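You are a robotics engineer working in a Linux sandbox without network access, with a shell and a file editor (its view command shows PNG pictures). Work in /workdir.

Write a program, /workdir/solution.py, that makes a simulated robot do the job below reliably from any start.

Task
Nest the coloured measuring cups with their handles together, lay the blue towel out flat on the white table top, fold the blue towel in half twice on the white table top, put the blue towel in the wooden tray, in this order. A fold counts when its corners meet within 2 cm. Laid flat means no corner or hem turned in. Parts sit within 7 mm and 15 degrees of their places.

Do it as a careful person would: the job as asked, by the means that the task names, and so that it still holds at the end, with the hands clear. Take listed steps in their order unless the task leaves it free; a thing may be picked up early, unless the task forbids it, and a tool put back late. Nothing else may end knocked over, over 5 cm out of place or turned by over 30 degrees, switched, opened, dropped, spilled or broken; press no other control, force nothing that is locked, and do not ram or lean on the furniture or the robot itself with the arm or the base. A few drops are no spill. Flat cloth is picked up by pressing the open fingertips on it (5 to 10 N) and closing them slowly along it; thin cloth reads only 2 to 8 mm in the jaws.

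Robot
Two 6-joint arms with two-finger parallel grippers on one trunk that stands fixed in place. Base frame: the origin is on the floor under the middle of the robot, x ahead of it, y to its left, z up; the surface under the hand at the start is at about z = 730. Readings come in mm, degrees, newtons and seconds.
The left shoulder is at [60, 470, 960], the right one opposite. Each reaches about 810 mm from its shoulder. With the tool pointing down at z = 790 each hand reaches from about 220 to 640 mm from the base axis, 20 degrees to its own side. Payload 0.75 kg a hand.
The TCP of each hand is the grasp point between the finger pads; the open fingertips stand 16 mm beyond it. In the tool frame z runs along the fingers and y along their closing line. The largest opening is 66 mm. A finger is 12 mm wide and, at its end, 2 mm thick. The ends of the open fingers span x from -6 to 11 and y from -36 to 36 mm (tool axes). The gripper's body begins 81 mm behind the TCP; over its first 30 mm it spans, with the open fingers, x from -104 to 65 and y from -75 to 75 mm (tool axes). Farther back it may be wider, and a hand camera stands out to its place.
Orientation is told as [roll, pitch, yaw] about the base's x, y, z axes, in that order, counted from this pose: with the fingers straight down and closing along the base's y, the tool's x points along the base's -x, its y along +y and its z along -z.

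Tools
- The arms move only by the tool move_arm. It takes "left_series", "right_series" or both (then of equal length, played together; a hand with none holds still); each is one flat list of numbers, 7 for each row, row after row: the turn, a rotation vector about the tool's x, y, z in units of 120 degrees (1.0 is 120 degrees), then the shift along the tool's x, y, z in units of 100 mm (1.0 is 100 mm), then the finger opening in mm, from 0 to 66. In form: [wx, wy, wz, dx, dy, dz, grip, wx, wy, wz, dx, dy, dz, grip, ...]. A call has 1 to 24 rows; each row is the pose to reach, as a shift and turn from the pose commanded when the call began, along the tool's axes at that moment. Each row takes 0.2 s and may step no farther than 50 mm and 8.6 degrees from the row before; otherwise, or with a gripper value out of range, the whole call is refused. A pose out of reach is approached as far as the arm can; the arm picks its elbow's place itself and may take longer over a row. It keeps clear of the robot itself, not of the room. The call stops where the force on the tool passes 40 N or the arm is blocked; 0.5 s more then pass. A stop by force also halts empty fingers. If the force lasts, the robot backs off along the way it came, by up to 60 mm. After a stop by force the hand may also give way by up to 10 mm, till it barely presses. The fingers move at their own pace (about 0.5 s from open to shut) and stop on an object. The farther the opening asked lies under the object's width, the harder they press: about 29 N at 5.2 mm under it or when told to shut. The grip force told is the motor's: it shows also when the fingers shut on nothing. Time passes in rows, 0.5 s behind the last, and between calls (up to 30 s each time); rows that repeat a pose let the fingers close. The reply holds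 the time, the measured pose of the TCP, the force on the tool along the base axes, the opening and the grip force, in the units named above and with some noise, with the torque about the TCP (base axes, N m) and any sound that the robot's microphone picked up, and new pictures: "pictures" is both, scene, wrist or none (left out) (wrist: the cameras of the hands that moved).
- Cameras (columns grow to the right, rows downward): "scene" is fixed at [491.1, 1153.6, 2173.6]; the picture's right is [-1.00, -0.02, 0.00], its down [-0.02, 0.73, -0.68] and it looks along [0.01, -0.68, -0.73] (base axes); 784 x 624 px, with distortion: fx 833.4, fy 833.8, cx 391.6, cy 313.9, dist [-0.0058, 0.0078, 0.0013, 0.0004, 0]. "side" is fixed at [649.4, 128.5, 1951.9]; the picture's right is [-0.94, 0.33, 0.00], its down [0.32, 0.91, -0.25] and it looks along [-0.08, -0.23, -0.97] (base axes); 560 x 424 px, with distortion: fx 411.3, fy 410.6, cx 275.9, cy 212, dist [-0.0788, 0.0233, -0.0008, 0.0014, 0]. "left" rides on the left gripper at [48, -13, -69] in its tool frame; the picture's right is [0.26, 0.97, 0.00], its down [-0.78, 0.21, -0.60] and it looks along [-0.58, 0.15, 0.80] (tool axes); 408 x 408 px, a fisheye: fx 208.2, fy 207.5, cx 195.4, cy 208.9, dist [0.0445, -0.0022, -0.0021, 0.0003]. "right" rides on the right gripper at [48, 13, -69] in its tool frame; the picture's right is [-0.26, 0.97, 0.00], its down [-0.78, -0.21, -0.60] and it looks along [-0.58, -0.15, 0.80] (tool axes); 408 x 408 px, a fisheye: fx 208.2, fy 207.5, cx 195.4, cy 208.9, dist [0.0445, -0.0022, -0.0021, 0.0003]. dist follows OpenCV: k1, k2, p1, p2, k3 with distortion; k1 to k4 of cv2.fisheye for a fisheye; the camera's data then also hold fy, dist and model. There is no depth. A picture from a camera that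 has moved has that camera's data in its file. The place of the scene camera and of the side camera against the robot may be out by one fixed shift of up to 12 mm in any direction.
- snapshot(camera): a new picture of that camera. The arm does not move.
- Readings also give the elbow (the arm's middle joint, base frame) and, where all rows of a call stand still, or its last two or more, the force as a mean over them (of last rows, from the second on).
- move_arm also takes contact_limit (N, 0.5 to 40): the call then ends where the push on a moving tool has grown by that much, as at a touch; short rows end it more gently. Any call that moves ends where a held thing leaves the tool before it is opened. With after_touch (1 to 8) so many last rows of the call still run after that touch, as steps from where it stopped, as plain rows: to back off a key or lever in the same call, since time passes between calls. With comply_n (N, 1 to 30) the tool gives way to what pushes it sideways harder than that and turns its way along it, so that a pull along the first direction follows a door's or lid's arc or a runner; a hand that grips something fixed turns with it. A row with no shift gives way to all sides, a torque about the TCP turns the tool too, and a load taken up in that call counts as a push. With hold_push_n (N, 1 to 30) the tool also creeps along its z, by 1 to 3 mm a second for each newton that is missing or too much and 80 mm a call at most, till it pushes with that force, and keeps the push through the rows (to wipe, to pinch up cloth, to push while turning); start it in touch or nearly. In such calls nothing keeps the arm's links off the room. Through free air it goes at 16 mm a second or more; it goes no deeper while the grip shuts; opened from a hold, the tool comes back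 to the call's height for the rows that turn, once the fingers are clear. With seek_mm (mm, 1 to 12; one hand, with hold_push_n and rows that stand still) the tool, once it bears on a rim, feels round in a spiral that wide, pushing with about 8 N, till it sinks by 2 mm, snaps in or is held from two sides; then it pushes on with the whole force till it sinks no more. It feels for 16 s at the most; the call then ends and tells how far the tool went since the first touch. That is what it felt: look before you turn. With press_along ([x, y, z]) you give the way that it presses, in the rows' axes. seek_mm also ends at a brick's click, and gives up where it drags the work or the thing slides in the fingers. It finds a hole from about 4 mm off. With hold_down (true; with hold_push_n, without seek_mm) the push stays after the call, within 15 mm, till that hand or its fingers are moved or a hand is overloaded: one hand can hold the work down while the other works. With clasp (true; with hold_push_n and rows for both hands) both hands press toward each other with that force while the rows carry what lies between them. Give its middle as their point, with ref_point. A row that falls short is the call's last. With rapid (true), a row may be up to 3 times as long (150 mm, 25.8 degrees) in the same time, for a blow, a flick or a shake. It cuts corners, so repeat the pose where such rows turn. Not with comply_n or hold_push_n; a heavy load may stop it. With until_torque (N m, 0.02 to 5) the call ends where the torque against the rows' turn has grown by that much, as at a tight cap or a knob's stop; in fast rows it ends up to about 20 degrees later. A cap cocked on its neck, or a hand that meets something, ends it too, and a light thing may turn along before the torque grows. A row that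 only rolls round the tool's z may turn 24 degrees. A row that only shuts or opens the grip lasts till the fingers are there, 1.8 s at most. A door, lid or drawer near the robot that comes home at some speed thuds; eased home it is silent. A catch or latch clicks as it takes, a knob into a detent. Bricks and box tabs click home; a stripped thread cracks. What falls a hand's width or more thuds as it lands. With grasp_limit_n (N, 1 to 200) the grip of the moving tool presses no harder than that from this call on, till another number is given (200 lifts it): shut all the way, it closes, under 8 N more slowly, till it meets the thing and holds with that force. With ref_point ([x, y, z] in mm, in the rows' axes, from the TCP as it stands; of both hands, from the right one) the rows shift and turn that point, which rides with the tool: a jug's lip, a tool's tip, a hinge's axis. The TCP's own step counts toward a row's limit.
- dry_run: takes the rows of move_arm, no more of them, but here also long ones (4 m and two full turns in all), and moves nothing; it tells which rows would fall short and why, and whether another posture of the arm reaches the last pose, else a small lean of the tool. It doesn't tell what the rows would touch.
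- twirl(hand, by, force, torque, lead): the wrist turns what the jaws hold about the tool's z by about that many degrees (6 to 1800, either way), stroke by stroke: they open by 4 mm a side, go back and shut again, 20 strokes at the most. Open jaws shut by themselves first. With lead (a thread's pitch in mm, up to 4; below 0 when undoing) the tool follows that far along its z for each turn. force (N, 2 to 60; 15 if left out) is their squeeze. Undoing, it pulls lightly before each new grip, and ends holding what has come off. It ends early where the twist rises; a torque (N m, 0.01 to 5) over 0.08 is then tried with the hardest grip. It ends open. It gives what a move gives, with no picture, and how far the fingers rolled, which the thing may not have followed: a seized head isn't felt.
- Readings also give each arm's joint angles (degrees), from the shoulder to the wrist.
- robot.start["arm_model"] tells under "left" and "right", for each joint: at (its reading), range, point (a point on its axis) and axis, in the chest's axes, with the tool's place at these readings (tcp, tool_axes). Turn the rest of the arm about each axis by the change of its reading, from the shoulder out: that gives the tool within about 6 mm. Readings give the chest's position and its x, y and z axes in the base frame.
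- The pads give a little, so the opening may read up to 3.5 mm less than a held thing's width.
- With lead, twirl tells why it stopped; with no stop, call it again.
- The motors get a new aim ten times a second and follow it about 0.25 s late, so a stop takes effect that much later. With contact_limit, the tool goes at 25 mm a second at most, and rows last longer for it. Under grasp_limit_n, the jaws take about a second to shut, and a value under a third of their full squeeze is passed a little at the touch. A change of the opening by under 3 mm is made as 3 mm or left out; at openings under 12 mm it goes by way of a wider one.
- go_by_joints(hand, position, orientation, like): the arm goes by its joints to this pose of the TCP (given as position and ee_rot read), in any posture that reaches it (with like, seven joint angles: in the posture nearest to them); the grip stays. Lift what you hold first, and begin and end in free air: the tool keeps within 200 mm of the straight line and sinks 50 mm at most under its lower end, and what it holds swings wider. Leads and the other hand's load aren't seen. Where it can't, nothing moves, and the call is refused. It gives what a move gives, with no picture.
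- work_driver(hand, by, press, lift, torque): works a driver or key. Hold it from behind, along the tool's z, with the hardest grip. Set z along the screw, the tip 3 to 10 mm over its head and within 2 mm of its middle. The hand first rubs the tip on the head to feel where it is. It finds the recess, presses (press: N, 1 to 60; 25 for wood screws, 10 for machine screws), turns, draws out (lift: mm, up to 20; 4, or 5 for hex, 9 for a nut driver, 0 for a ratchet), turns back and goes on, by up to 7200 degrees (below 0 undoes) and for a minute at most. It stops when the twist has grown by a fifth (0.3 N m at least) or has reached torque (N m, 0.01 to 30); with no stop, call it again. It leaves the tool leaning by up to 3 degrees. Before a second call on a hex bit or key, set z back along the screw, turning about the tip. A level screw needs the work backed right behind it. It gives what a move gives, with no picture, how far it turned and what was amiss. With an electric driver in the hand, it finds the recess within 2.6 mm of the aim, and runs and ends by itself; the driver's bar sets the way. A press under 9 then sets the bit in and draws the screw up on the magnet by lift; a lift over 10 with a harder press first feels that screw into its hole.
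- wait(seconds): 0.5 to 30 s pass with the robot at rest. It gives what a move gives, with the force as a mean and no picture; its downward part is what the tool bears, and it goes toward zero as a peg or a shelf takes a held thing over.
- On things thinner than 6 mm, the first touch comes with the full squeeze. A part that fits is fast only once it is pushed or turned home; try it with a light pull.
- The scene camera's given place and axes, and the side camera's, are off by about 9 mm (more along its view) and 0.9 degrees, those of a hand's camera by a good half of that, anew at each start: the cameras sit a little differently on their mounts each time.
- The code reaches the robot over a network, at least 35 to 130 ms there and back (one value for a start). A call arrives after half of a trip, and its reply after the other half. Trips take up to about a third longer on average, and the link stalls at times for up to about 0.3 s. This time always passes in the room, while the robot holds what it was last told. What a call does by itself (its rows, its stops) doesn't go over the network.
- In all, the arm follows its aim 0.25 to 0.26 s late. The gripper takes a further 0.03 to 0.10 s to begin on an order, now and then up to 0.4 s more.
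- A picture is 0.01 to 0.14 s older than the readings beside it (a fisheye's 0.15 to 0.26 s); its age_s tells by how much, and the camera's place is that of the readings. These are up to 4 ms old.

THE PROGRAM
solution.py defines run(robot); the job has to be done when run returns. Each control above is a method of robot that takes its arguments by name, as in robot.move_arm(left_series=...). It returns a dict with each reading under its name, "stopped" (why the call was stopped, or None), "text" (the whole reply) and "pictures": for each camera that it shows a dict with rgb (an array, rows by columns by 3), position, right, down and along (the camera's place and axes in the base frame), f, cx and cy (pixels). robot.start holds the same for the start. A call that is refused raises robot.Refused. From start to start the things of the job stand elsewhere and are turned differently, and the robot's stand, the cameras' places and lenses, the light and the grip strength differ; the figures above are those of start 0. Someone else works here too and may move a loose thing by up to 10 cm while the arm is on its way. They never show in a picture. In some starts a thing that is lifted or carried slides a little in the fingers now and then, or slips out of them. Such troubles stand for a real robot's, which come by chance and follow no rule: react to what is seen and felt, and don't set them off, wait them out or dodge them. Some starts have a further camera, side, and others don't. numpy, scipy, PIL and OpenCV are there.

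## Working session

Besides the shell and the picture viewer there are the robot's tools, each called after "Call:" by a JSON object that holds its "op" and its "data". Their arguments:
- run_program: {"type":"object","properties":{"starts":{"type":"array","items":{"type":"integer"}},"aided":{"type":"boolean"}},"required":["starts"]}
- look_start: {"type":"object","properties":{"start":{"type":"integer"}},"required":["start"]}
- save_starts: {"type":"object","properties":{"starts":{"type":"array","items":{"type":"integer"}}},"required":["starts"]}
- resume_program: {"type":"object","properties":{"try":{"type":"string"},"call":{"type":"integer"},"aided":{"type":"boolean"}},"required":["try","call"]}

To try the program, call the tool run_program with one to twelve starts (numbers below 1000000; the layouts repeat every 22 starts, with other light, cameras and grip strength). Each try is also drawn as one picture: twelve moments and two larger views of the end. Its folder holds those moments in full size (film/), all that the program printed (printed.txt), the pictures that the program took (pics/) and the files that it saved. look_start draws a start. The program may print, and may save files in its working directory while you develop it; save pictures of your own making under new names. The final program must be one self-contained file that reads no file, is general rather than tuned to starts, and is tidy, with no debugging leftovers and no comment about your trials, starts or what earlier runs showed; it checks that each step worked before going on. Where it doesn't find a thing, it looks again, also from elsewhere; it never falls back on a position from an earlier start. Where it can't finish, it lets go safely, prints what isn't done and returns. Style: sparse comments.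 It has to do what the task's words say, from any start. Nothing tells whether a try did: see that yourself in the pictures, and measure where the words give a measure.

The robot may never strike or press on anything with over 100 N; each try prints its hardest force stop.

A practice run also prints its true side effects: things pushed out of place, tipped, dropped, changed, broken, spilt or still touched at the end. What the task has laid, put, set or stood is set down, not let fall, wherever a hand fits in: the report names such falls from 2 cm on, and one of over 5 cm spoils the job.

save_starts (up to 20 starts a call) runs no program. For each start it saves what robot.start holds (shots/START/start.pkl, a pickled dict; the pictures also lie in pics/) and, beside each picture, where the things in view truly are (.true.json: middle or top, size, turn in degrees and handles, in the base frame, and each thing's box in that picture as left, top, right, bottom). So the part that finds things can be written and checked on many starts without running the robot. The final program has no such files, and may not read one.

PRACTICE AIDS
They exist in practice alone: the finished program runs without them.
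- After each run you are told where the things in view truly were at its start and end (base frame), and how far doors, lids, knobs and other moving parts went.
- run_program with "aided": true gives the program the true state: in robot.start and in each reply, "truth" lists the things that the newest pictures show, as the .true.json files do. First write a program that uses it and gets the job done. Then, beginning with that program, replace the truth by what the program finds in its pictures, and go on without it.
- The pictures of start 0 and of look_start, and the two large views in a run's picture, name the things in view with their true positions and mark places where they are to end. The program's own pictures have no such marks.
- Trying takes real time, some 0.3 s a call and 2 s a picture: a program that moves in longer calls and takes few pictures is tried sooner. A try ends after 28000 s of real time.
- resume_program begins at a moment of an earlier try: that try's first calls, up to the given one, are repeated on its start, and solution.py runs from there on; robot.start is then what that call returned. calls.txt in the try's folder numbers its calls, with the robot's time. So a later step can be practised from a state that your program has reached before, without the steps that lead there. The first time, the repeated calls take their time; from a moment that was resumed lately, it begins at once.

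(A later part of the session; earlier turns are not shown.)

```bash
cd /workdir; ls; wc -l src/*.py; cat src/p7_towel.py
```

```text
build.py
dev
pics
runs
shots
solution.py
src
src_044
src_046
src_049
src_050
src_054
start0
tmp
   153 src/p1_geom.py
   263 src/p2_arm.py
   351 src/p3_sight.py
   449 src/p4_cups.py
   225 src/p5_cloth.py
   150 src/p6_hands.py
   617 src/p7_towel.py
    22 src/p9_run.py
  2230 total


# ---------------------------------------------------------------- spreading, folding and stowing the towel

# Stations of the first fold: distance from the crease's place, height, roll of the hands, share of their lean.
FIRST_FOLD = [(190, 230, 10, 1), (270, 225, 15, 1), (250, 202, 15, 1), (215, 190, 15, 1), (185, 173, 15, 1),
              (140, 140, 20, 0.85), (70, 70, 22, 0.5), (20, 10, 25, 0.25)]
FIRST_WAY, SECOND_WAY = 8.0, -15.0
SIZES = [(WIDTH - 7, LENGTH - 7), (LENGTH / 2 - 6, WIDTH - 2), (WIDTH / 2 - 6, LENGTH / 2 - 3)]
HANG = 262.0


class Towel:
    def __init__(self, rig, cups):
        self.rig, self.cups = rig, cups
        self.sides = {rig.left: 1, rig.right: -1}
        self.tray = self.heights = self.lane = self.near = None
        self.middle = -90.0
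        self.laid = []
        self.misses = self.trails = self.lays = 0

    # What is where

    def look_at_tray(self, pictures=1):
        """Finds the tray and notes how high things stand on the table. Returns the pictures."""
        rig, arm, views = self.rig, self.rig.right, []
        arm.grip = OPEN
        place = at((450, -470), 0) if self.tray is None else self.tray[:3, 3]
        for aside in ((0, -70), (90, 0), (-90, 0), (0, 150)):
            bring(rig, {arm: outstretched(arm, fingertips(at(place[:2] + aside, TABLE + 270), 90))})
            views += rig.look(arm)
            tray = find_tray(views)
            if tray is not None:
                self.tray = tray
                if len(views) >= pictures and norm((tray[:3, 3] - place)[:2]) < 45 + 100 * (len(views) > 1):
                    break
        if self.tray is None:
            raise Trouble("the tray is not to be seen")
        outside = (np.abs(carry(inv(self.tray), MAP)[..., :2]) - np.array(TRAY[:2]) / 2).max(-1)
        self.heights = np.float32(np.where(outside > 0, 0, np.where(outside > -12, TRAY[2], TRAY_FLOOR)))
        for cup in self.cups:
            for point, radius in zip(*cup.footprint()):
                self.heights[norm((MAP - point)[..., :2]) < radius] = cup.foot + cup.height - TABLE
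        lane, ys = self.heights[:, np.abs(MAP[0, :, 0] - 430) < 150].any(1), MAP[:, 0, 1]
        self.lane = ys[lane & (ys < -90)].max(initial=-400), ys[lane & (ys > -90)].min(initial=220)
        self.middle = np.clip(np.mean(self.lane), -130, -55)
        return views

    def chart(self, *places):
        """Looks down from each of the places, which give a point and a yaw per arm."""
        views = []
        for place in places:
            for arm in place:
                arm.grip = OPEN
            bring(self.rig, {arm: outstretched(arm, fingertips(at(point, TABLE + 235), yaw)) for arm, (point, yaw) in place.items()})
            views += self.rig.look(*place)
        return Chart(views)

    def scan(self):
        chart = self.chart(*[{arm: ((x, self.middle + 15 + side * aside), -10 * side) for arm, side in self.sides.items()}
                             for x, aside in ((335, 150), (490, 170))])
        self.near = near_edge(chart.views) if self.near is None else self.near
        return chart

    def touches(self, T):
        points = carry(T, HAND)
        heights = on_map(cv2.dilate(self.heights, disc(7)), points[None])[0]
        return ((heights > TRAY_FLOOR) & (points[:, 2] < TABLE + heights + 8)).any()

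    # Taking hold and letting go

    def pinch_pose(self, arm, bites, slack=20, flips=(0,)):
        """The easiest pose for one of the pinches, each a point and the bearing of its ridge; or None."""
        options = []
        for rank, (point, yaw) in enumerate(bites):
            point = at(point, TABLE + min(TRAY_FLOOR, on_map(self.heights, point[None, None])[0, 0]))
            for twist, flip, lean in itertools.product(range(-slack, slack + 1, 10), flips, (0, 10, -10, 20, -20, 28, -28, 35, -35)):
                T = fingertips(point, yaw + twist + flip, lean)
                if strain(arm, T) < 578 and clearance(T) > 0:
                    options.append((15 * rank + abs(lean) + 2 * abs(twist) + 0.1 * flip + 0.6 * max(0, strain(arm, T) - 550), T))
        for _, T in sorted(options, key=lambda option: option[0]):
            qs = [reach_for(arm, shifted(T, UP * h)) for h in (0, 80)]
            if all(q is not None and arm.room(q) > 2 and q[4] > 12 for q in qs) and not self.touches(T):
                return T
        return None

    def bites(self, chart, corner):
        """Pinches at the corner; after a miss they lie farther in and come in the other order."""
        bites = [(point + heading(corner.inward) * 5 * (self.misses % 4), yaw) for point, yaw in chart.bites(corner, PINCH)]
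        return bites[::-1] if self.misses % 2 else bites

    def pinch(self, poses):
        rig, arms = self.rig, list(poses)
        hover(rig, poses, PINCH)
        alight(rig, poses)
        rub(rig, arms, 9, PRESS + 1.5 * (self.misses % 3))
        nip(rig, arms)
        print('   shut', [(arm.name, tip_of(poses[arm]).round(), arm.width, arm.squeeze) for arm in poses])  # DEBUG
        self.misses += 1
        if not all(arm.holds() for arm in arms):
            rub(rig, arms, PINCH)
            raise Trouble("a pinch missed the towel")
        sweep(rig, [{arm: shifted(arm.wanted(), UP * h) for arm in arms} for h in (8, 25, 70)], 35)
        note(rig.robot, 'pinch', w=[(arm.name, arm.width, arm.squeeze) for arm in poses])  # DEBUG
        self.misses = 0

    def withdraw(self, arms):
        """Opens the hands that are low and lifts them clear."""
        arms = [arm for arm in arms if tip_of(arm.wanted())[2] < TABLE + 110]
        if arms:
            self.rig.fingers(arms, PINCH)
            self.rig.follow({arm: [outstretched(arm, shifted(arm.wanted(), UP * h)) for h in (25, 100)] for arm in arms})

    def retried(self, arm, attempt):
        """Lets one hand try up to three times while the other keeps its hold."""
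        for retries in (2, 1, 0):
            try:
                return attempt()
            except Trouble as trouble:
                if not retries or not any(other.holds() for other in self.rig.arms if other is not arm):
                    raise
                print(trouble)
                self.withdraw([arm])

    def let_go(self):
        """Lays down whatever the hands still hold and lifts them clear."""
        rig, paths = self.rig, {}
        holding = [arm for arm in rig.arms if arm.holds()]
        self.withdraw([arm for arm in rig.arms if arm not in holding])
        if len(holding) == 1:
            park(rig, rig.left if holding[0] is rig.right else rig.right)
        for arm in holding:
            spot = tip = tip_of(arm.wanted())
            if tip[2] > TABLE + 130:
                aside = 180 if len(holding) == 2 else 80
                spot = at(tip[:2].clip((320, self.middle - aside), (520, self.middle + aside)), 0)
            low = TABLE + 18 + on_map(cv2.dilate(self.heights, disc(45)), spot[None, None])[0, 0]
            yaw = bearing(arm.wanted()[:3, 1]) - 90
            paths[arm] = [outstretched(arm, fingertips(at(spot, z), yaw)) for z in ((tip[2] + low) / 2, low)]
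        if holding:
            rig.follow(paths, step=25)
            self.withdraw(holding)

    def recover(self):
        try:
            self.let_go()
        except Trouble:
            self.rig.fingers(self.rig.arms, PINCH)
            park(self.rig, *self.rig.arms)

    # From a heap to a bare hem

    def grab(self, chart):
        """Pinches the heap with the right hand, best by the corner that has trailed. Else the left hand draws it nearer."""
        rig = self.rig
        corners = sorted(chart.corners, key=lambda corner: corner.tip[1] * (-1 if self.trails else 1) - 20 * corner.square)
        inside = MAP[cv2.erode(chart.mask, disc(20)) > 0][::60]
        spots = [self.bites(chart, corner) for corner in corners]
        spots += [[(point, 45), (point, -45)] for point in inside[norm(inside - rig.right.shoulder).argsort()]]
        for arm, other in (rig.arms[::-1], rig.arms):
            for bites in spots[self.misses // 2:] + spots:
                grasp = self.pinch_pose(arm, bites, 40)
                if grasp is not None:
                    park(rig, other)
                    self.pinch({arm: grasp})
                    if arm is rig.left:
                        sweep(rig, [{arm: outstretched(arm, fingertips(np.array([380, -60, TABLE + 250]), -45))}])
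                    return
        raise Trouble("the towel is out of reach")

    def trail(self):
        """Hangs the towel from the right hand and draws it out so that its lowest corner trails. Returns its length."""
        rig, left, right = self.rig, self.rig.left, self.rig.right
        top = np.array([360, 88, TABLE + 535])
        bring(rig, {right: outstretched(right, fingertips(np.array([380, -120, TABLE + 300]), 20, 20, 50))})
        sweep(rig, [{right: fingertips(top, 60, 80)}], 30)
        left.grip = OPEN
        bring(rig, {left: fingertips(np.array([370, 320, TABLE + 140]), -92, 40)})
        length = hanging_length(rig.look(left)[0], tip_of(right.tool()))
        note(rig.robot, 'hang', length=length, tip=tip_of(right.tool()))  # DEBUG
        scale = np.clip(length + 20, 320, 520)
        sweep(rig, [{right: outstretched(right, fingertips(np.array([x, top[1] - scale * run, TABLE + scale * height]), yaw, 22))}
                    for x, run, height, yaw in ((358, 0.04, 0.94, 65), (355, 0.21, 0.8, 75), (350, 0.58, 0.51, 90), (340, 0.94, 0.21, 90))])
        return length

    def take_end(self):
        """Pinches the trailing corner with the left hand."""
        left = self.rig.left
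        chart = self.chart({left: ((310, 0), 0)}, {left: ((390, -60), 0)})
        corner = max(chart.corners, key=lambda corner: corner.tip[1], default=None)
        if corner is None:
            raise Trouble("the towel's lowest corner is not to be seen")
        note(self.rig.robot, 'end', corner=corner.__dict__)  # DEBUG
        grasp = self.pinch_pose(left, self.bites(chart, corner), 40)
        if grasp is None:
            raise Trouble("the towel's lowest corner is out of reach")
        self.pinch({left: grasp})

    def take_hem(self):
        """Pinches the far end of the long hem that starts in the left hand. Returns the hem, or None if it is covered."""
        right = self.rig.right
        chart = self.chart({right: ((310, self.middle - 150), 10)}, {right: ((350, self.middle - 20), 20)})
        held = at(tip_of(self.rig.left.tool()), TABLE) + 28 * heading(90)
        options = [(chart.hem(held, corner.tip), corner) for corner in chart.corners
                   if 370 < norm(corner.tip - held) < 460 and corner.tip[0] < held[0] - 120]
        score, corner = max(options, key=lambda option: option[0], default=(0, None))
        note(self.rig.robot, 'hem', score=score, held=held, corner=corner and corner.__dict__)  # DEBUG
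        grips = self.corner_grips(chart, {right: corner}, corner.tip - held) if score > 0.6 else None
        if grips is None:
            return None
        self.pinch(grips)
        return corner.tip - held

    def double_over(self, chart):
        """Lays the towel out doubled along a diagonal, which bares a long hem, and opens it by that hem."""
        rig, left, right = self.rig, self.rig.left, self.rig.right
        self.laid = []
        self.grab(chart)
        if not right.holds():
            return self.let_go()
        length = self.trail()
        self.trails += 1
        if length < 395 - 5 * self.trails:
            return self.let_go()
        self.retried(left, self.take_end)
        self.trails = 0

        def pair(x, height, width):
            return {arm: outstretched(arm, fingertips(np.array([x, self.middle - 12 + side * width / 2, TABLE + height]), -90 * side, 10))
                    for arm, side in self.sides.items()}

        width = min(norm(tip_of(left.tool()) - tip_of(right.tool())), 410)
        sweep(rig, [pair(340, 240, width)], 25)
        width = tauten(rig, lambda width: pair(330, 320, width), width, 455, 18)
        self.drape_away(lambda x, height: pair(x, height, width), 235 if width > 385 else HANG)
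        self.withdraw([right])
        hem = self.retried(right, self.take_hem)
        return self.withdraw([left]) if hem is None else self.lay_roughly(hem)

    # From a bare hem to a flat towel

    def hems(self, chart):
        """Long hems that lie on top: how promising each is, its corners from the left, and whether it is the near one."""
        found = []
        for a, b in itertools.permutations(chart.corners, 2):
            if 335 < norm(b.tip - a.tip) < 455 and abs((b.tip - a.tip)[1]) > 200:
                score, near = chart.hem(a.tip, b.tip), b.tip[1] < a.tip[1]
                print('   hem', a.tip[:2], b.tip[:2], round(score, 2), a.square, b.square, round(chart.bulge(a.tip, b.tip)))  # DEBUG
                if score > 0.6:
                    score += 2 * (a.square and b.square) - chart.bulge(a.tip, b.tip) / 20
                    score -= 1.2 * (near == self.laid[-1] if self.laid else not near) + 2.5 * (self.laid[-3:] == [near] * 3)
                    found.append((score, (a, b) if near else (b, a), near))
        return sorted(found, key=lambda option: -option[0])

    @staticmethod
    def crease_lean(arm, point, yaw):
        return next((lean for lean in range(20, 36, 2) if strain(arm, fingertips(point, yaw, lean)) < 556), 36)

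    def threshold(self):
        """The least x at which the hands may start to lay the towel away from the robot."""
        return max(self.near - 20, 225)

    def site(self):
        """The middle of the place for the flat towel, and the bearing of its short sides."""
        free, taken = (cv2.distanceTransform(np.uint8(mask), cv2.DIST_L2, 5) * CELL for mask in (self.heights == 0, self.heights > 0))
        free -= taken
        s, t = np.meshgrid(np.linspace(-WIDTH / 2, WIDTH / 2 + 60, 12), [-LENGTH / 2, LENGTH / 2])
        best = -math.inf, None
        for angle in (-12, -8, -4, 0):
            d, n = heading(angle), heading(angle + 90)
            for x, y in itertools.product(range(390, 461, 10), range(-120, -29, 5)):
                middle = np.array([x, y, TABLE])
                sides = middle + s[..., None] * d + t[..., None] * n
                camera = middle - 110 * d + (LENGTH / 2 + 45) * n
                ends = {arm: middle - side * 126 * d for arm, side in self.sides.items()}
                ends = {arm: fingertips(end, angle, self.crease_lean(arm, end, angle)) for arm, end in ends.items()}
                far_corner = norm((middle + WIDTH / 2 * d + LENGTH / 2 * n - self.rig.left.shoulder)[:2])
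                margins = np.array([on_map(free, sides).min(), 15 + on_map(free, camera[None, None]).min(),
< truncated lines 303-382 >
...er.square for corner in corners) and (self.laid or chart.area > 0.9 * LENGTH * WIDTH)
                if near and clean and self.misses % 4 < 3 and self.lay_flat(corners):
                    return
                hem = corners[1].tip - corners[0].tip
                grips = self.corner_grips(chart, dict(zip(self.rig.arms, corners)), hem)
                if grips is not None:
                    self.pinch(grips)
                    return self.lay_roughly(hem)
        return self.double_over(chart)

    def close_up(self, arm, corner):
        """A pose from which the hand's camera sees the corner from near by."""
        for yaw in np.array([0, -45, 45, -90, 90, -135, 135]) * self.sides[arm]:
            T = outstretched(arm, fingertips(corner - 45 * heading(yaw) + UP * 55, yaw))
            if clearance(T) > 0 and not self.touches(T) and reach_for(arm, T) is not None:
                return T
        return outstretched(arm, fingertips(corner + UP * 135, 0))

    def corner_views(self, box):
        rig, views = self.rig, []
        for corners in ((box[3], box[2]), (box[0], box[1])):
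            poses = {arm: self.close_up(arm, corner) for arm, corner in zip(rig.arms, corners)}
            bring(rig, {arm: shifted(T, UP * 60) for arm, T in poses.items()})
            rig.follow({arm: [T] for arm, T in poses.items()})
            views += rig.look(*rig.arms)
            rig.follow({arm: [shifted(T, UP * 60)] for arm, T in poses.items()})
        return views

    def lies_flat(self, chart, roughly=0):
        """A white corner looks blunt from afar, so a doubtful one is looked at from near by."""
        leeway = roughly + 2 * max(0, self.lays - 10)
        error, blunt = chart.flaws(*SIZES[0])
        if error > 12 + leeway or blunt > 17 + leeway or chart.area < (0.95 - leeway / 400) * LENGTH * WIDTH:
            return False
        if abs(bearing(np.diff(chart.rectangle(), axis=0)[0]) + 95) > 25:
            return False
        if roughly or blunt < 7 + leeway:
            return True
        return Chart(chart.views + self.corner_views(chart.rectangle())).flaws(*SIZES[0])[1] < 8.5 + leeway

    def pat(self, box):
        """Strokes the two far corners outward and presses them down, since pinches leave them standing up."""
        rig, poses, inward = self.rig, {}, {}
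        for arm, k in zip(rig.arms, (3, 2)):
            inward[arm] = unit(unit(box[k - 1] - box[k]) + unit(box[k - 3] - box[k]))
            T = self.pinch_pose(arm, [(box[k] + 8 * inward[arm], bearing(inward[arm]) + 90)], 0, (0, 180))
            if T is not None:
                poses[arm] = shifted(T, 14 * at(T[:2, 2], 0))
        if poses:
            def inside(s, height):
                return {arm: shifted(T, s * inward[arm] + UP * height) for arm, T in poses.items()}

            hover(rig, inside(30, 0), 3)
            rig.lower(inside(30, 0), [22, 12, 7])
            rig.follow({arm: [inside(*point)[arm] for point in ((8, 5), (0, 1))] for arm in poses}, step=4)
            rig.send({arm: arm.aims([arm.goal] * 6, 6) for arm in poses}, landed=True)
            rise(rig, list(poses))

    # The first fold

    def bar(self, centre, width, trailing, leans, roll=0):
        """The hands' poses at the two ends of a crease, facing each other."""
        return {arm: tilted(fingertips(centre + side * width / 2 * heading(trailing + 90), trailing - 90 * side, side * lean), roll, trailing)
                for (arm, side), lean in zip(self.sides.items(), leans)}

    def find_crease(self, chart):
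        """Brings the hands over the towel's middle line. Returns its middle, their distance, its normal and their leans."""
        rig, box = self.rig, chart.rectangle()
        edges = np.array([box[0] + box[1], box[2] + box[3]]) / 2
        along = unit(edges[1] - edges[0])
        aside = np.cross(UP, along)
        stripe = math.copysign(7, dark_stripe(chart.shade, edges.mean(0) - 35 * along, aside, along))
        for inset in range(18, 52, 3):
            ends = edges + np.outer([inset, -18], along)
            leans = np.array([self.crease_lean(arm, end, bearing(along)) for arm, end in zip(rig.arms, ends)])
            leans[0] = max(leans[0], leans[1] - 3)
            if clearance(fingertips(ends[0], bearing(along), leans[0])) > 2:
                break
        width = norm(ends[1] - ends[0])
        # The checks, seen from near by, mark the middle line more finely than the outline does.
        hover(rig, self.bar(ends.mean(0), width, bearing(aside), leans), PINCH)
        shade = mosaic(rig.look(*rig.arms), blueness, TABLE + 2)[0]
        shifts = np.array([dark_stripe(shade, end, aside, way * along) for end, way in zip(ends, (1, -1))]) - stripe
        ends += np.outer(((shifts + CHECKS / 2) % CHECKS - CHECKS / 2).clip(-9, 9), aside)
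        note(rig.robot, 'crease', ends=ends, shifts=shifts, stripe=stripe, box=box, leans=leans)  # DEBUG
        return ends.mean(0), width, bearing(ends[1] - ends[0]) + 90, leans

    def pinch_crease(self, poses):
        rig = self.rig
        alight(rig, poses)
        rub(rig, rig.arms, 11, 6)
        nip(rig, rig.arms)
        if not all(arm.holds() and arm.width < 15 for arm in rig.arms):
            rub(rig, rig.arms, PINCH, 6)
            rise(rig, rig.arms)
            raise Trouble("the crease did not come up between the fingers")

    def fold_once(self, chart):
        """Pinches both ends of the middle line, lifts it, and lays the doubled towel down with the crease nearest."""
        rig, d = self.rig, heading(FIRST_WAY)
        middle, width, lying, leans = self.find_crease(chart)
        self.pinch_crease(self.bar(middle, width, lying, leans))
        place = np.array([350, min(-135, self.lane[1] - 260), TABLE])
        stations = [(middle + UP * h, width + wider, lying, leans, 0) for h, wider in ((10, 0), (40, 2), (218, 4))]
        stations += [(place + s * d + UP * height, width + 4, FIRST_WAY if k else (lying + FIRST_WAY) / 2, share * leans, roll)
                     for k, (s, height, roll, share) in enumerate(FIRST_FOLD)]
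        stations = [{arm: rolled(arm, T, station[2]) for arm, T in self.bar(*station).items()} for station in stations]
        sweep(rig, stations[:5])
        sweep(rig, stations[5:], 15)
        rig.fingers(rig.arms, 24)
        rig.follow({arm: [outstretched(arm, shifted(T, UP * height - s * d)) for s, height in ((22, 14), (34, 70))]
                    for arm, T in stations[-1].items()}, step=15)

    # The second fold

    def take_side(self, box):
        """Takes the halved towel by its left side. The right hand lifts the crease so that the left one gets under both layers."""
        rig, left, right = self.rig, self.rig.left, self.rig.right
        along, hinge = unit(box[3] - box[0]), unit(box[3] - box[1])
        inward = bearing(along) - 90
        pin = box[0] + 20 * heading(inward) + 22 * along

        def page(*angles):
            tips = [box[3] + turn(angle * hinge) @ (pin - box[3]) + 3 * UP for angle in angles]
            sweep(rig, [{right: outstretched(right, tilted(fingertips(tip, inward), 22, inward + 90))} for tip in tips], 15)

        def under(depth, height, opening=OPEN):
            return jaws(box[3] - 35 * along + depth * heading(inward) + UP * height, inward, opening, 35)

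        scoop(rig, right, pin, inward + 90, 40, 4, 4)
        page(5, 25, 45, 70)
        left.grip = OPEN
        bring(rig, {left: under(-40, 85)})
        rig.move(left, under(-22, 50))
        rig.lower({left: under(-12, 3)}, [22, 10, 1])
        probe(rig, 'out', 'left')  # DEBUG
        rig.move(left, under(26, 3), step=6)
        page(50, 30)
        openings = steps(OPEN, 8)
        stroke(rig, {left: [under(26, 4, opening) for opening in openings]}, openings, 0)
        nip(rig, [left])
        probe(rig, 'bite', 'left', 'scene')  # DEBUG
        if not left.holds():
            raise Trouble("the open corner did not come between the fingers")
        return inward

    def side_held(self, tip, height, way, roll, width, ahead=0.0):
        """The hands' poses on the side that they hold, by the left fingertips; the right hand may be ahead."""
        tips = at(tip, TABLE + height) + np.array([0 * UP, ahead * heading(way) - width * heading(way + 90)])
        poses = [tilted(fingertips(tips[0], way - 90), roll, way), tilted(fingertips(tips[1], way), 22 if way < -40 else 15, way + 90)]
        return {arm: outstretched(arm, T) if way < -40 else rolled(arm, T, way) for arm, T in zip(self.rig.arms, poses)}

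    def fold_again(self, box):
        """Hangs the halved towel by one side, lays it out away from the robot, and brings that side back onto the other."""
        rig, left, right = self.rig, self.rig.left, self.rig.right
        way, d, n, hang = SECOND_WAY, heading(SECOND_WAY), heading(SECOND_WAY + 90), WIDTH - 25
        inward = self.take_side(box)
        held, aslant = tip_of(left.wanted()), heading(inward) - 0.8 * heading(inward + 90)
        width = min(170, norm(box[3] - box[0]) - 41)
        corner = np.array([385, min(10, self.lane[1] - 100), TABLE])
        start = corner - 55 * d - 12 * n
        sweep(rig, [self.side_held(held + s * aslant, height, inward + twist, roll, width - slack)
                    for s, height, twist, roll, slack in ((5, 95, 3, 30, 8), (25, 180, 15, 20, 3), (50, hang + 30, 35, 10, 0))])
        sweep(rig, [self.side_held(start + s * d, hang + height, way - twist, 10, width) for s, height, twist in ((60, 45, 20), (0, 40, 0))], 14)
        probe(rig, 'uhang', 'scene')  # DEBUG
        path = [(start + s * d, height, 10) for s, height in draping(hang, hang + 35)[:6]]
        path += [(corner + s * d - 30 * n, height, roll) for s, height, roll in ((145, 105, 17), (98, 78, 25), (72, 62, 25))]
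        sweep(rig, [self.side_held(tip, height, way, roll, width) for tip, height, roll in path], 14)
        charts = [Chart([view], TABLE + 2) for view in rig.look(left, right)]
        guess = corner  # DEBUG
        corner = corner + d * charts[0].edge(corner, way, (-65, -25))
        corner = corner - n * charts[0].edge(corner, way - 90, (6, 36))
        ahead = np.clip(charts[1].edge(corner, way, (-185, -145)), -25, 25) - 10
        note(rig.robot, 'upeek', guess=guess, corner=corner, ahead=ahead, tips=[tip_of(a.tool()) for a in rig.arms])  # DEBUG
        *above, end = [self.side_held(corner + s * d - 33 * n, height, way, 35, width, ahead) for s, height in ((53, 32), (41, 20), (41, 7))]
        sweep(rig, above, 12)
        rig.lower(end, [6, 1])
        probe(rig, 'uclosed', 'scene')  # DEBUG
        rig.fingers([right], 24)
        rig.move(right, *[outstretched(right, shifted(end[right], UP * height - s * n)) for s, height in ((3, 16), (14, 40), (30, 90))], step=10)
        rig.move(left, shifted(end[left], UP * 4))
        rig.fingers([left], 14)
        rig.move(left, *[outstretched(left, shifted(end[left], UP * height - s * d)) for s, height in ((25, 10), (40, 30), (40, 80))], step=10)

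    # Stowing

    def stow(self, box):
        """Takes the folded towel by its last crease and draws it, with its open end trailing, into the tray."""
        rig, arm, depth, span, height = self.rig, self.rig.right, 48, 42, 65
        park(rig, rig.left)
        self.look_at_tray()
        sides = [(box[k] + box[k + 1], bearing(box[k + 1] - box[k]) - 90) for k in (0, 2)]
        ends, first = max(sides, key=lambda side: heading(side[1]) @ heading(-50))
        last = wrap(yaw_of(self.tray)) - 90
        pin = ends / 2 - depth * heading(first)
        lean = scoop(rig, arm, pin, first + 180, OPEN, 3, 8)
        probe(rig, 'taken', 'right', 'scene')  # DEBUG
        # The trailing part follows a curve, and the hand keeps ahead of it along the tangent.
        a, b = pin - (span + 23) * heading(first), at(self.tray[:2, 3], TABLE) - 28 * heading(last)
        t = np.linspace(0, 1, 40)[:, None]
        curve = (1 - t)**3 * a + 3 * t * (1 - t)**2 * (a + 70 * heading(first)) + 3 * t**2 * (1 - t) * (b - 170 * heading(last)) + t**3 * b
        path = [(pin, 12, first)] + [(p + span * way, height, bearing(way)) for p, way in zip(curve, unit(np.gradient(curve, axis=0)))]
        path += [(b + (span + s) * heading(last), h, last) for s, h in ((11, 40), (23, TRAY_FLOOR + 10))]
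        stations = [{arm: rolled(arm, tilted(fingertips(at(p, TABLE + h), way + 90, lean), 20, way + 180), way + 180)} for p, h, way in path]
        sweep(rig, stations, 15)
        probe(rig, 'landed', 'scene')  # DEBUG
        rig.fingers([arm], 20)
        rig.move(arm, *[outstretched(arm, shifted(stations[-1][arm], UP * h + s * heading(last))) for s, h in ((8, 10), (18, 35), (22, 90))], step=10)

    def stowed(self):
        """Tells whether the towel lies folded within the tray."""
        chart = Chart(self.look_at_tray(2), TABLE + TRAY_FLOOR + 5)
        inside = chart.whole and (np.abs(carry(inv(self.tray), chart.outline)[:, :2]) < np.array(TRAY[:2]) / 2 - 3).all()
        return inside and self.folded(chart, 2)

    @staticmethod
    def folded(chart, folds):
        error, blunt = chart.flaws(*SIZES[folds])
        return error < 15 and blunt < 17

    def survey(self):
        if self.tray is None:
            self.look_at_tray()
        chart = self.scan()
        if not chart.whole:
            chart = Chart(chart.views + self.look_at_tray(2))
        if not chart.found:
            raise Trouble("the towel is not to be seen")
        return chart

    def finish(self):
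        """Looks at the towel and takes the next step, until it is stowed. If a fold turns out badly, it is spread anew."""
        folds, tries = None, 0
        for _ in range(70):
            try:
                chart = self.survey()
                on_table = not on_map(self.heights, chart.outline[None]).any()
                stages = (folds + 1, folds) if on_table and folds is not None else ()
                reached = next((stage for stage in stages if 0 < stage < 3 and self.folded(chart, stage)), None)
                if reached is None and on_table and self.lies_flat(chart, 8):
                    self.pat(chart.rectangle())
                    chart = self.survey()
                    reached = 0 if self.lies_flat(chart) else None
                tries = tries + 1 if reached == folds else 0
                folds = reached if tries < 3 else None
                if folds is None:
                    self.spread(chart)
                elif folds == 0:
                    self.laid = []
                    self.fold_once(chart)
                elif folds == 1:
                    self.fold_again(chart.rectangle())
                else:
                    self.stow(chart.rectangle())
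                    if self.stowed():
                        return
            except Trouble as trouble:
                print(trouble)
                self.recover()
        raise Trouble("the towel is not folded in the tray")
```

```bash
cd /workdir; sed -n 296,386p src/p7_towel.py; cat src/p5_cloth.py
```

```text
                for arm, side in self.sides.items()}

        def pair(s, height, width, tilt=0):
            return {arm: outstretched(arm, tilted(fingertips(middle + s * d + side * width / 2 * n + UP * height, yaws[arm]), tilt, angle))
                    for arm, side in self.sides.items()}

        return norm(tip_of(rig.left.wanted()) - tip_of(rig.right.wanted())) + np.clip(LENGTH - 7 - norm(hem), 0, slack), pair

    def drape_away(self, pair, hang):
        """Lays hanging cloth down from the table's near edge on. pair gives the hands' poses for an x and a height."""
        start = self.threshold()
        sweep(self.rig, [pair(start, 1.25 * hang)], 30)
        sweep(self.rig, [pair(start + x, height) for x, height in draping(hang, hang + 65)])

    def lay_roughly(self, hem):
        """Lays the towel away from the robot by the corners in the hands, which leaves the other two clean."""
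        rig = self.rig
        width, pair = self.holding(hem, np.array([0, self.middle, TABLE]), 0, 10)
        self.laid.append(False)
        self.used = 'rough'  # DEBUG
        sweep(rig, [pair(370, 200, width - 10)], 30)
        width = tauten(rig, lambda width: pair(400, 320, width), width - 6, width + 30, 9)
        self.drape_away(lambda x, height: pair(x, height, width), HANG)
        self.withdraw(rig.arms)

    def lay_flat(self, corners):
        """Lifts the towel by its clean near hem and draws it down toward the robot. Tells whether it could try."""
        rig, poses = self.rig, {}
        for (arm, side), corner in zip(self.sides.items(), corners):
            yaw = corner.inward - 45 * side
            point = corner.apex + 11 * heading(yaw) + (3 + PINCH / 2 + 2 * (self.misses % 4)) * heading(yaw + 90 * side)
            poses[arm] = self.pinch_pose(arm, [(point, yaw)], 0, (0, 180))
            if poses[arm] is None:
                return False
        self.used = 'F'  # DEBUG
        middle, angle = self.site()
        d, n, hang = heading(angle), heading(angle + 90), WIDTH - PINCH - 6
        self.pinch(poses)
        width, pair = self.holding(corners[1].tip - corners[0].tip, middle, angle, 50)
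        self.laid.append(True)
        self.lays += 1
        sweep(rig, [pair(-30, 200, width - 10)], 30)
        width = tauten(rig, lambda width: pair(60, 320, width), width - 6, width + 5, 11)
        start = next(s for s in range(290, 0, -10) if norm((middle + s * d + width / 2 * n - rig.left.shoulder)[:2]) < 735)
        end = WIDTH / 2 - hang + 11
        sweep(rig, [pair(start, 1.2 * hang, width)], 30)
        rig.note(rig.robot.wait(seconds=0.7))
        probe(rig, 'hanging', 'scene')  # DEBUG
        sweep(rig, [pair(start - s, height, width, -30 * np.clip(1.5 - 2 * height / hang, 0, 1))
                    for s, height in draping(hang, start - end + 6)])
        for arm in rig.arms:
            arm.trim()
        sweep(rig, [pair(end - 6, 10, width, -30), pair(end, 3, width)], 6)
        # The inner fingertips stay put while the outer ones smooth the hem down.
        rub(rig, rig.arms, PINCH + 8, 6, -(PINCH / 2 + 10) * d)
        rise(rig, rig.arms)
        return True

    def spread(self, chart):
        """Takes one step toward a flat towel. A hem that hung free in one lay is clean for the next."""
        if len(self.laid) < 9 and not self.trails and chart.area > 0.4 * LENGTH * WIDTH:
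            for _, corners, near in self.hems(chart):
                clean = all(corner.square for corner in corners) and (self.laid or chart.area > 0.9 * LENGTH * WIDTH)
                if near and clean and self.misses % 4 < 3 and self.lay_flat(corners):
                    return
                hem = corners[1].tip - corners[0].tip
                grips = self.corner_grips(chart, dict(zip(self.rig.arms, corners)), hem)
                if grips is not None:
                    self.pinch(grips)
                    return self.lay_roughly(hem)
        return self.double_over(chart)

    def close_up(self, arm, corner):
        """A pose from which the hand's camera sees the corner from near by."""
        for yaw in np.array([0, -45, 45, -90, 90, -135, 135]) * self.sides[arm]:
            T = outstretched(arm, fingertips(corner - 45 * heading(yaw) + UP * 55, yaw))
            if clearance(T) > 0 and not self.touches(T) and reach_for(arm, T) is not None:
                return T
        return outstretched(arm, fingertips(corner + UP * 135, 0))

    def corner_views(self, box):
        rig, views = self.rig, []
        for corners in ((box[3], box[2]), (box[0], box[1])):
            poses = {arm: self.close_up(arm, corner) for arm, corner in zip(rig.arms, corners)}
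            bring(rig, {arm: shifted(T, UP * 60) for arm, T in poses.items()})
            rig.follow({arm: [T] for arm, T in poses.items()})
            views += rig.look(*rig.arms)
            rig.follow({arm: [shifted(T, UP * 60)] for arm, T in poses.items()})
        return views

    def lies_flat(self, chart, roughly=0):


# ---------------------------------------------------------------- seeing the towel and the tray

LENGTH, WIDTH = 430.0, 292.0
CHECKS = 36.0
TRAY = 288.0, 228.0, 30.0
TRAY_FLOOR = 6.0
MAP = np.stack(np.meshgrid(np.arange(130, 800, CELL), np.arange(-740, 360, CELL), [TABLE]), -1)[:, :, 0]


def disc(radius):
    return cv2.getStructuringElement(cv2.MORPH_ELLIPSE, (2 * round(radius / CELL) + 1,) * 2)


def on_map(image, points):
    return sample(image, (np.asarray(points)[..., :2] - MAP[0, 0, :2]) / CELL)


def blueness(view):
    r, g, b = cv2.split(view.image)
    return np.minimum(b - r, 3.5 * np.minimum(g - r, b - g)) / (b + r + 0.1)


def woodness(view):
    return np.float32((view.hue > 14) & (view.hue < 48)) * (5 * view.saturation - 1).clip(0, 1)


def mosaic(views, measure, level):
    """Lays a measure of the pictures out on MAP, favouring near views. Also tells which cells were seen."""
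    points = MAP + UP * (level - TABLE)
    total = weight = 0
    for view in views:
        uv = view.project(points)
        share = sample(unblocked(view), uv) * np.float32(300 / norm(points - view.pose[:3, 3])) ** 8
        total, weight = total + share * sample(measure(view), uv), weight + share
    return total / (weight + 1e-9), weight > 1e-4


def largest_patch(mask):
    count, labels, stats, _ = cv2.connectedComponentsWithStats(np.uint8(mask))
    if count < 2:
        return np.zeros(mask.shape, np.uint8)
    return np.uint8(binary_fill_holes(labels == 1 + stats[1:, cv2.CC_STAT_AREA].argmax()))


def outline_of(mask):
    """The mask's edge as points CELL apart, anticlockwise from above."""
    contour = max(cv2.findContours(mask, cv2.RETR_EXTERNAL, cv2.CHAIN_APPROX_NONE)[0], key=len)[::-1, 0]
    points = MAP[contour[:, 1], contour[:, 0]]
    points = (points + np.roll(points, 1, 0) + np.roll(points, -1, 0)) / 3
    run = np.r_[0, norm(np.diff(points, axis=0)).cumsum()]
    return np.stack([np.interp(np.arange(0, run[-1], CELL), run, p) for p in points.T], 1)


def line_through(points):
    """A point and a direction, running from the first of the points to the last."""
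    dx, dy, x, y = cv2.fitLine(np.float32(points[:, :2]), cv2.DIST_HUBER, 2, 0.01, 0.01)[:, 0]
    along = np.array([dx, dy, 0.0])
    return np.array([x, y, TABLE]), along * (1 if along @ (points[-1] - points[0]) > 0 else -1)


def crossing(first, second):
    (p, u), (q, v) = first, second
    return p + u * np.cross(q - p, v)[2] / (np.cross(u, v)[2] + 1e-9)


class Corner:
    """A place where the outline turns; blunt is how much of its apex is missing."""

    def __init__(self, points):
        middle = len(points) // 2
        for start, end, missing in ((13, 36, 15), (6, 28, 8)):
            before = line_through(points[middle - end:middle - start + 1])
            after = line_through(points[middle + start:middle + end + 1])
            self.angle = 180 - (bearing(after[1]) - bearing(before[1]) + 90) % 360 + 90
            self.inward = bearing(after[1]) + self.angle / 2
            self.apex = crossing(before, after) if self.angle > 20 else points[middle]
            self.blunt = norm(points - self.apex).min()
            self.tip = self.apex + heading(self.inward) * max(0, self.blunt - 5)
            self.square = abs(self.angle - 90) < 14 and self.blunt < missing
            if self.square:
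                break


class Chart:
    """The towel as seen from above."""

    def __init__(self, views, level=TABLE + 1):
        self.views = views
        self.shade, seen = mosaic(views, blueness, level)
        strongest = cv2.dilate(self.shade, disc(7))
        blue = (self.shade > 0.07) & (self.shade > 0.4 * strongest) & (cv2.dilate(strongest, disc(20)) > 0.22)
        self.mask = largest_patch(cv2.morphologyEx(np.uint8(blue), cv2.MORPH_CLOSE, disc(24)))
        self.area = self.mask.sum() * CELL**2
        self.found = self.area > 2500
        self.corners, self.whole = [], False
        if not self.found:
            return
        self.middle = MAP[self.mask > 0].mean(0)
        self.outline = points = outline_of(self.mask)
        unseen = on_map(cv2.dilate(np.uint8(~seen), disc(12)), points[None])[0] > 0
        self.whole = not unseen.any()
        back, on = unit(points - np.roll(points, 20, 0)), unit(np.roll(points, -20, 0) - points)
        turning = np.degrees(np.arctan2(np.cross(back, on)[:, 2], (back * on).sum(1)))
        for k in np.flatnonzero((turning > 42) & (turning == maximum_filter1d(turning, 41, mode="wrap"))):
            near = np.arange(k - 36, k + 37) % len(points)
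            if not unseen[near[23:-23]].any():
                self.corners.append(Corner(points[near]))

    def hem(self, start, end):
        """From 0 to 1, how well the checks to the left of this line run along it."""
        along = unit(end - start)
        s, t = np.meshgrid(np.arange(30, norm(end - start) - 30, CELL), np.arange(8, 62, CELL))
        points = start + s[..., None] * along + t[..., None] * np.cross(UP, along)
        strip, cloth = on_map(self.shade, points), on_map(self.mask, points)
        size = 27, 27
        level = cv2.blur(strip, size)
        stripes = sum(cv2.blur((cv2.blur(strip, way) - level) ** 2, size) for way in ((27, 1), (1, 27)))
        return float((cloth * stripes / (cv2.blur((strip - level) ** 2, size) + 1e-4)).mean())

    def weave(self, point):
        """The bearing of the checks around this point, give or take right angles."""
        slope = cv2.Sobel(self.shade, -1, 1, 0) + 1j * cv2.Sobel(self.shade, -1, 0, 1)
        weights = np.exp(-(norm(MAP - point) / 28) ** 2) * self.mask
        return math.degrees(np.angle((weights * slope**4 / (np.abs(slope) ** 2 + 1e-6)).sum())) / 4

    def bites(self, corner, opening):
        """The two pinches nearest to the corner that have both fingertips on the cloth and a ridge along the weave."""
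        points = MAP[norm(MAP - corner.tip) < 90]
        cloth, found = cv2.erode(self.mask, disc(3)), []
        first = corner.inward + (self.weave(corner.tip + 32 * heading(corner.inward)) - corner.inward) % 90
        for yaw in (first, first - 90):
            pads = np.array([s * heading(yaw) + t * opening / 2 * heading(yaw + 90) for s in (-8, 8) for t in (-1, 1)])
            costs = norm(points - corner.tip) + 100 * (1 - on_map(cloth, points[:, None] + pads)).sum(1)
            found.append((costs.min(), points[costs.argmin()], yaw))
        return [(point, yaw) for _, point, yaw in sorted(found, key=lambda option: option[0])]

    def edge(self, point, inward, stretch):
        """How far inward from point the cloth begins, over a stretch counted to the left; 0 if that is not seen."""
        s, t = np.meshgrid(np.arange(-40, 41), np.arange(*stretch, CELL))
        first = on_map(self.mask, point + s[..., None] * heading(inward) + t[..., None] * heading(inward + 90)).argmax(1)
        return np.percentile(s[0, first[first > 0]], 30) if (first > 0).mean() > 0.6 else 0.0

    def bulge(self, start, end):
        """How far the outline keeps away from this line."""
        return norm(np.linspace(start, end, 30)[:, None] - self.outline).min(1).max()

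    def rectangle(self):
        """The corners of four lines fitted to the outline, anticlockwise, with the nearer long side first."""
        points = self.outline
        box = np.array([at(p, TABLE) for p in cv2.boxPoints(cv2.minAreaRect(np.float32(points[:, :2])))])
        box = box if np.cross(box[1] - box[0], box[2] - box[1])[2] > 0 else box[::-1]
        for _ in range(2):
            ways = unit(np.roll(box, -1, 0) - box)
            nearest = np.cross(ways, points[:, None] - box)[..., 2].argmin(1)
            sides = [points[nearest == k] for k in range(4)]
            if min(map(len, sides)) >= 10:
                lines = [line_through(side[(side @ way).argsort()]) for side, way in zip(sides, ways)]
                box = np.array([crossing(lines[k - 1], lines[k]) for k in range(4)])
        sides = np.roll(box, -1, 0) - box
        return np.roll(box, -(norm(sides) + np.roll(norm(sides), 2) - 0.1 * sides[:, 1]).argmax(), 0)

    def flaws(self, deep, wide):
        """How far the outline is from a rectangle of this size, and how much of its bluntest corner is missing."""
        if not self.whole:
            return math.inf, math.inf
        box, points, apexes, blunts, skews = self.rectangle(), self.outline, [], [], []
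        for k in range(4):
            outward = unit(unit(box[k] - box[k - 1]) + unit(box[k] - box[k - 3]))
            near = points[((points @ outward).argmax() + np.arange(-36, 37)) % len(points)]
            before, after = line_through(near[:24]), line_through(near[49:])
            apexes.append(crossing(before, after))
            blunts.append(((apexes[-1] - near) @ outward).min())
            skews.append(abs(wrap(bearing(after[1]) - bearing(before[1]) - 90)))
        sides = np.roll(apexes, -1, 0) - apexes
        dent = np.cross(unit(sides), points[:, None] - apexes)[..., 2].min(1).max()
        print('   flaws', norm(sides), round(dent), np.round(skews), np.round(blunts))  # DEBUG
        return max(dent, *skews, *np.abs(norm(sides) - [wide, deep] * 2) - 2), max(blunts)


def dark_stripe(shade, point, way, along):
    """How far along way the middle of the nearest dark stripe lies from point."""
    s, t = np.meshgrid(np.arange(-CHECKS, CHECKS + 1, CELL), np.arange(8, 62, CELL))
    profile, weights = on_map(shade, point + s[..., None] * way + t[..., None] * along).mean(0), np.hanning(s.shape[1])
    wave = (profile - np.average(profile, weights=weights)) * weights * np.exp(2j * np.pi * s[0] / CHECKS)
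    return np.angle(wave.sum()) * CHECKS / (2 * np.pi)


def hanging_length(view, top):
    """How far the towel reaches down from top, seen from the left."""
    aside, down = np.meshgrid(np.arange(-130, 131, CELL), np.arange(0, top[2] - TABLE, CELL))
    uv = view.project(top + aside[..., None] * heading(0) - down[..., None] * UP)
    blue = cv2.morphologyEx(np.uint8(sample(blueness(view), uv) > 0.08), cv2.MORPH_CLOSE, disc(20))
    return down[largest_patch(blue) > 0].max(initial=0)


def find_tray(views):
    """The tray's pose, with x along it, or None."""
    wood, seen = mosaic(views, woodness, TABLE + TRAY[2])
    layers = np.float32(np.dstack([wood * seen, seen]))
    x, y = np.meshgrid(*[np.arange(-180, 181, CELL)] * 2)

    def mean(weights):
        sums = cv2.filter2D(layers, -1, np.float32(weights / weights.sum()), borderType=cv2.BORDER_CONSTANT)
        return (sums[..., 0] + 0.07) / (sums[..., 1] + 0.14)

    best = 0.42, None
    for yaw in range(-90, 90, 3):
        along, across = heading(yaw), heading(yaw + 90)
        outside = np.maximum(np.abs(x * along[0] + y * along[1]) - TRAY[0] / 2, np.abs(x * across[0] + y * across[1]) - TRAY[1] / 2)
        scores = mean((outside < 0) * np.where(outside < -20, 0.1, 1)) - mean((outside >= 0) & (outside < 16))
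        cell = np.unravel_index(scores.argmax(), scores.shape)
        if scores[cell] > best[0]:
            best = scores[cell], standing(*MAP[cell][:2], yaw, TABLE + TRAY_FLOOR)
    print('   tray', round(float(best[0]), 2), None if best[1] is None else (best[1][:2, 3], round(yaw_of(best[1]))))  # DEBUG
    return best[1]


def near_edge(views):
    """The x from which on the table is there."""
    top, _ = mosaic(views, lambda view: np.float32((view.saturation < 0.2) | (blueness(view) > 0.07)), TABLE)
    rows = np.abs(MAP[:, 0, 1] + 100) < 200
    gaps = MAP[0, (top[rows].mean(0) < 0.7) & (MAP[0, :, 0] < 330), 0]
    return gaps.max(initial=MAP[0, 0, 0])
```

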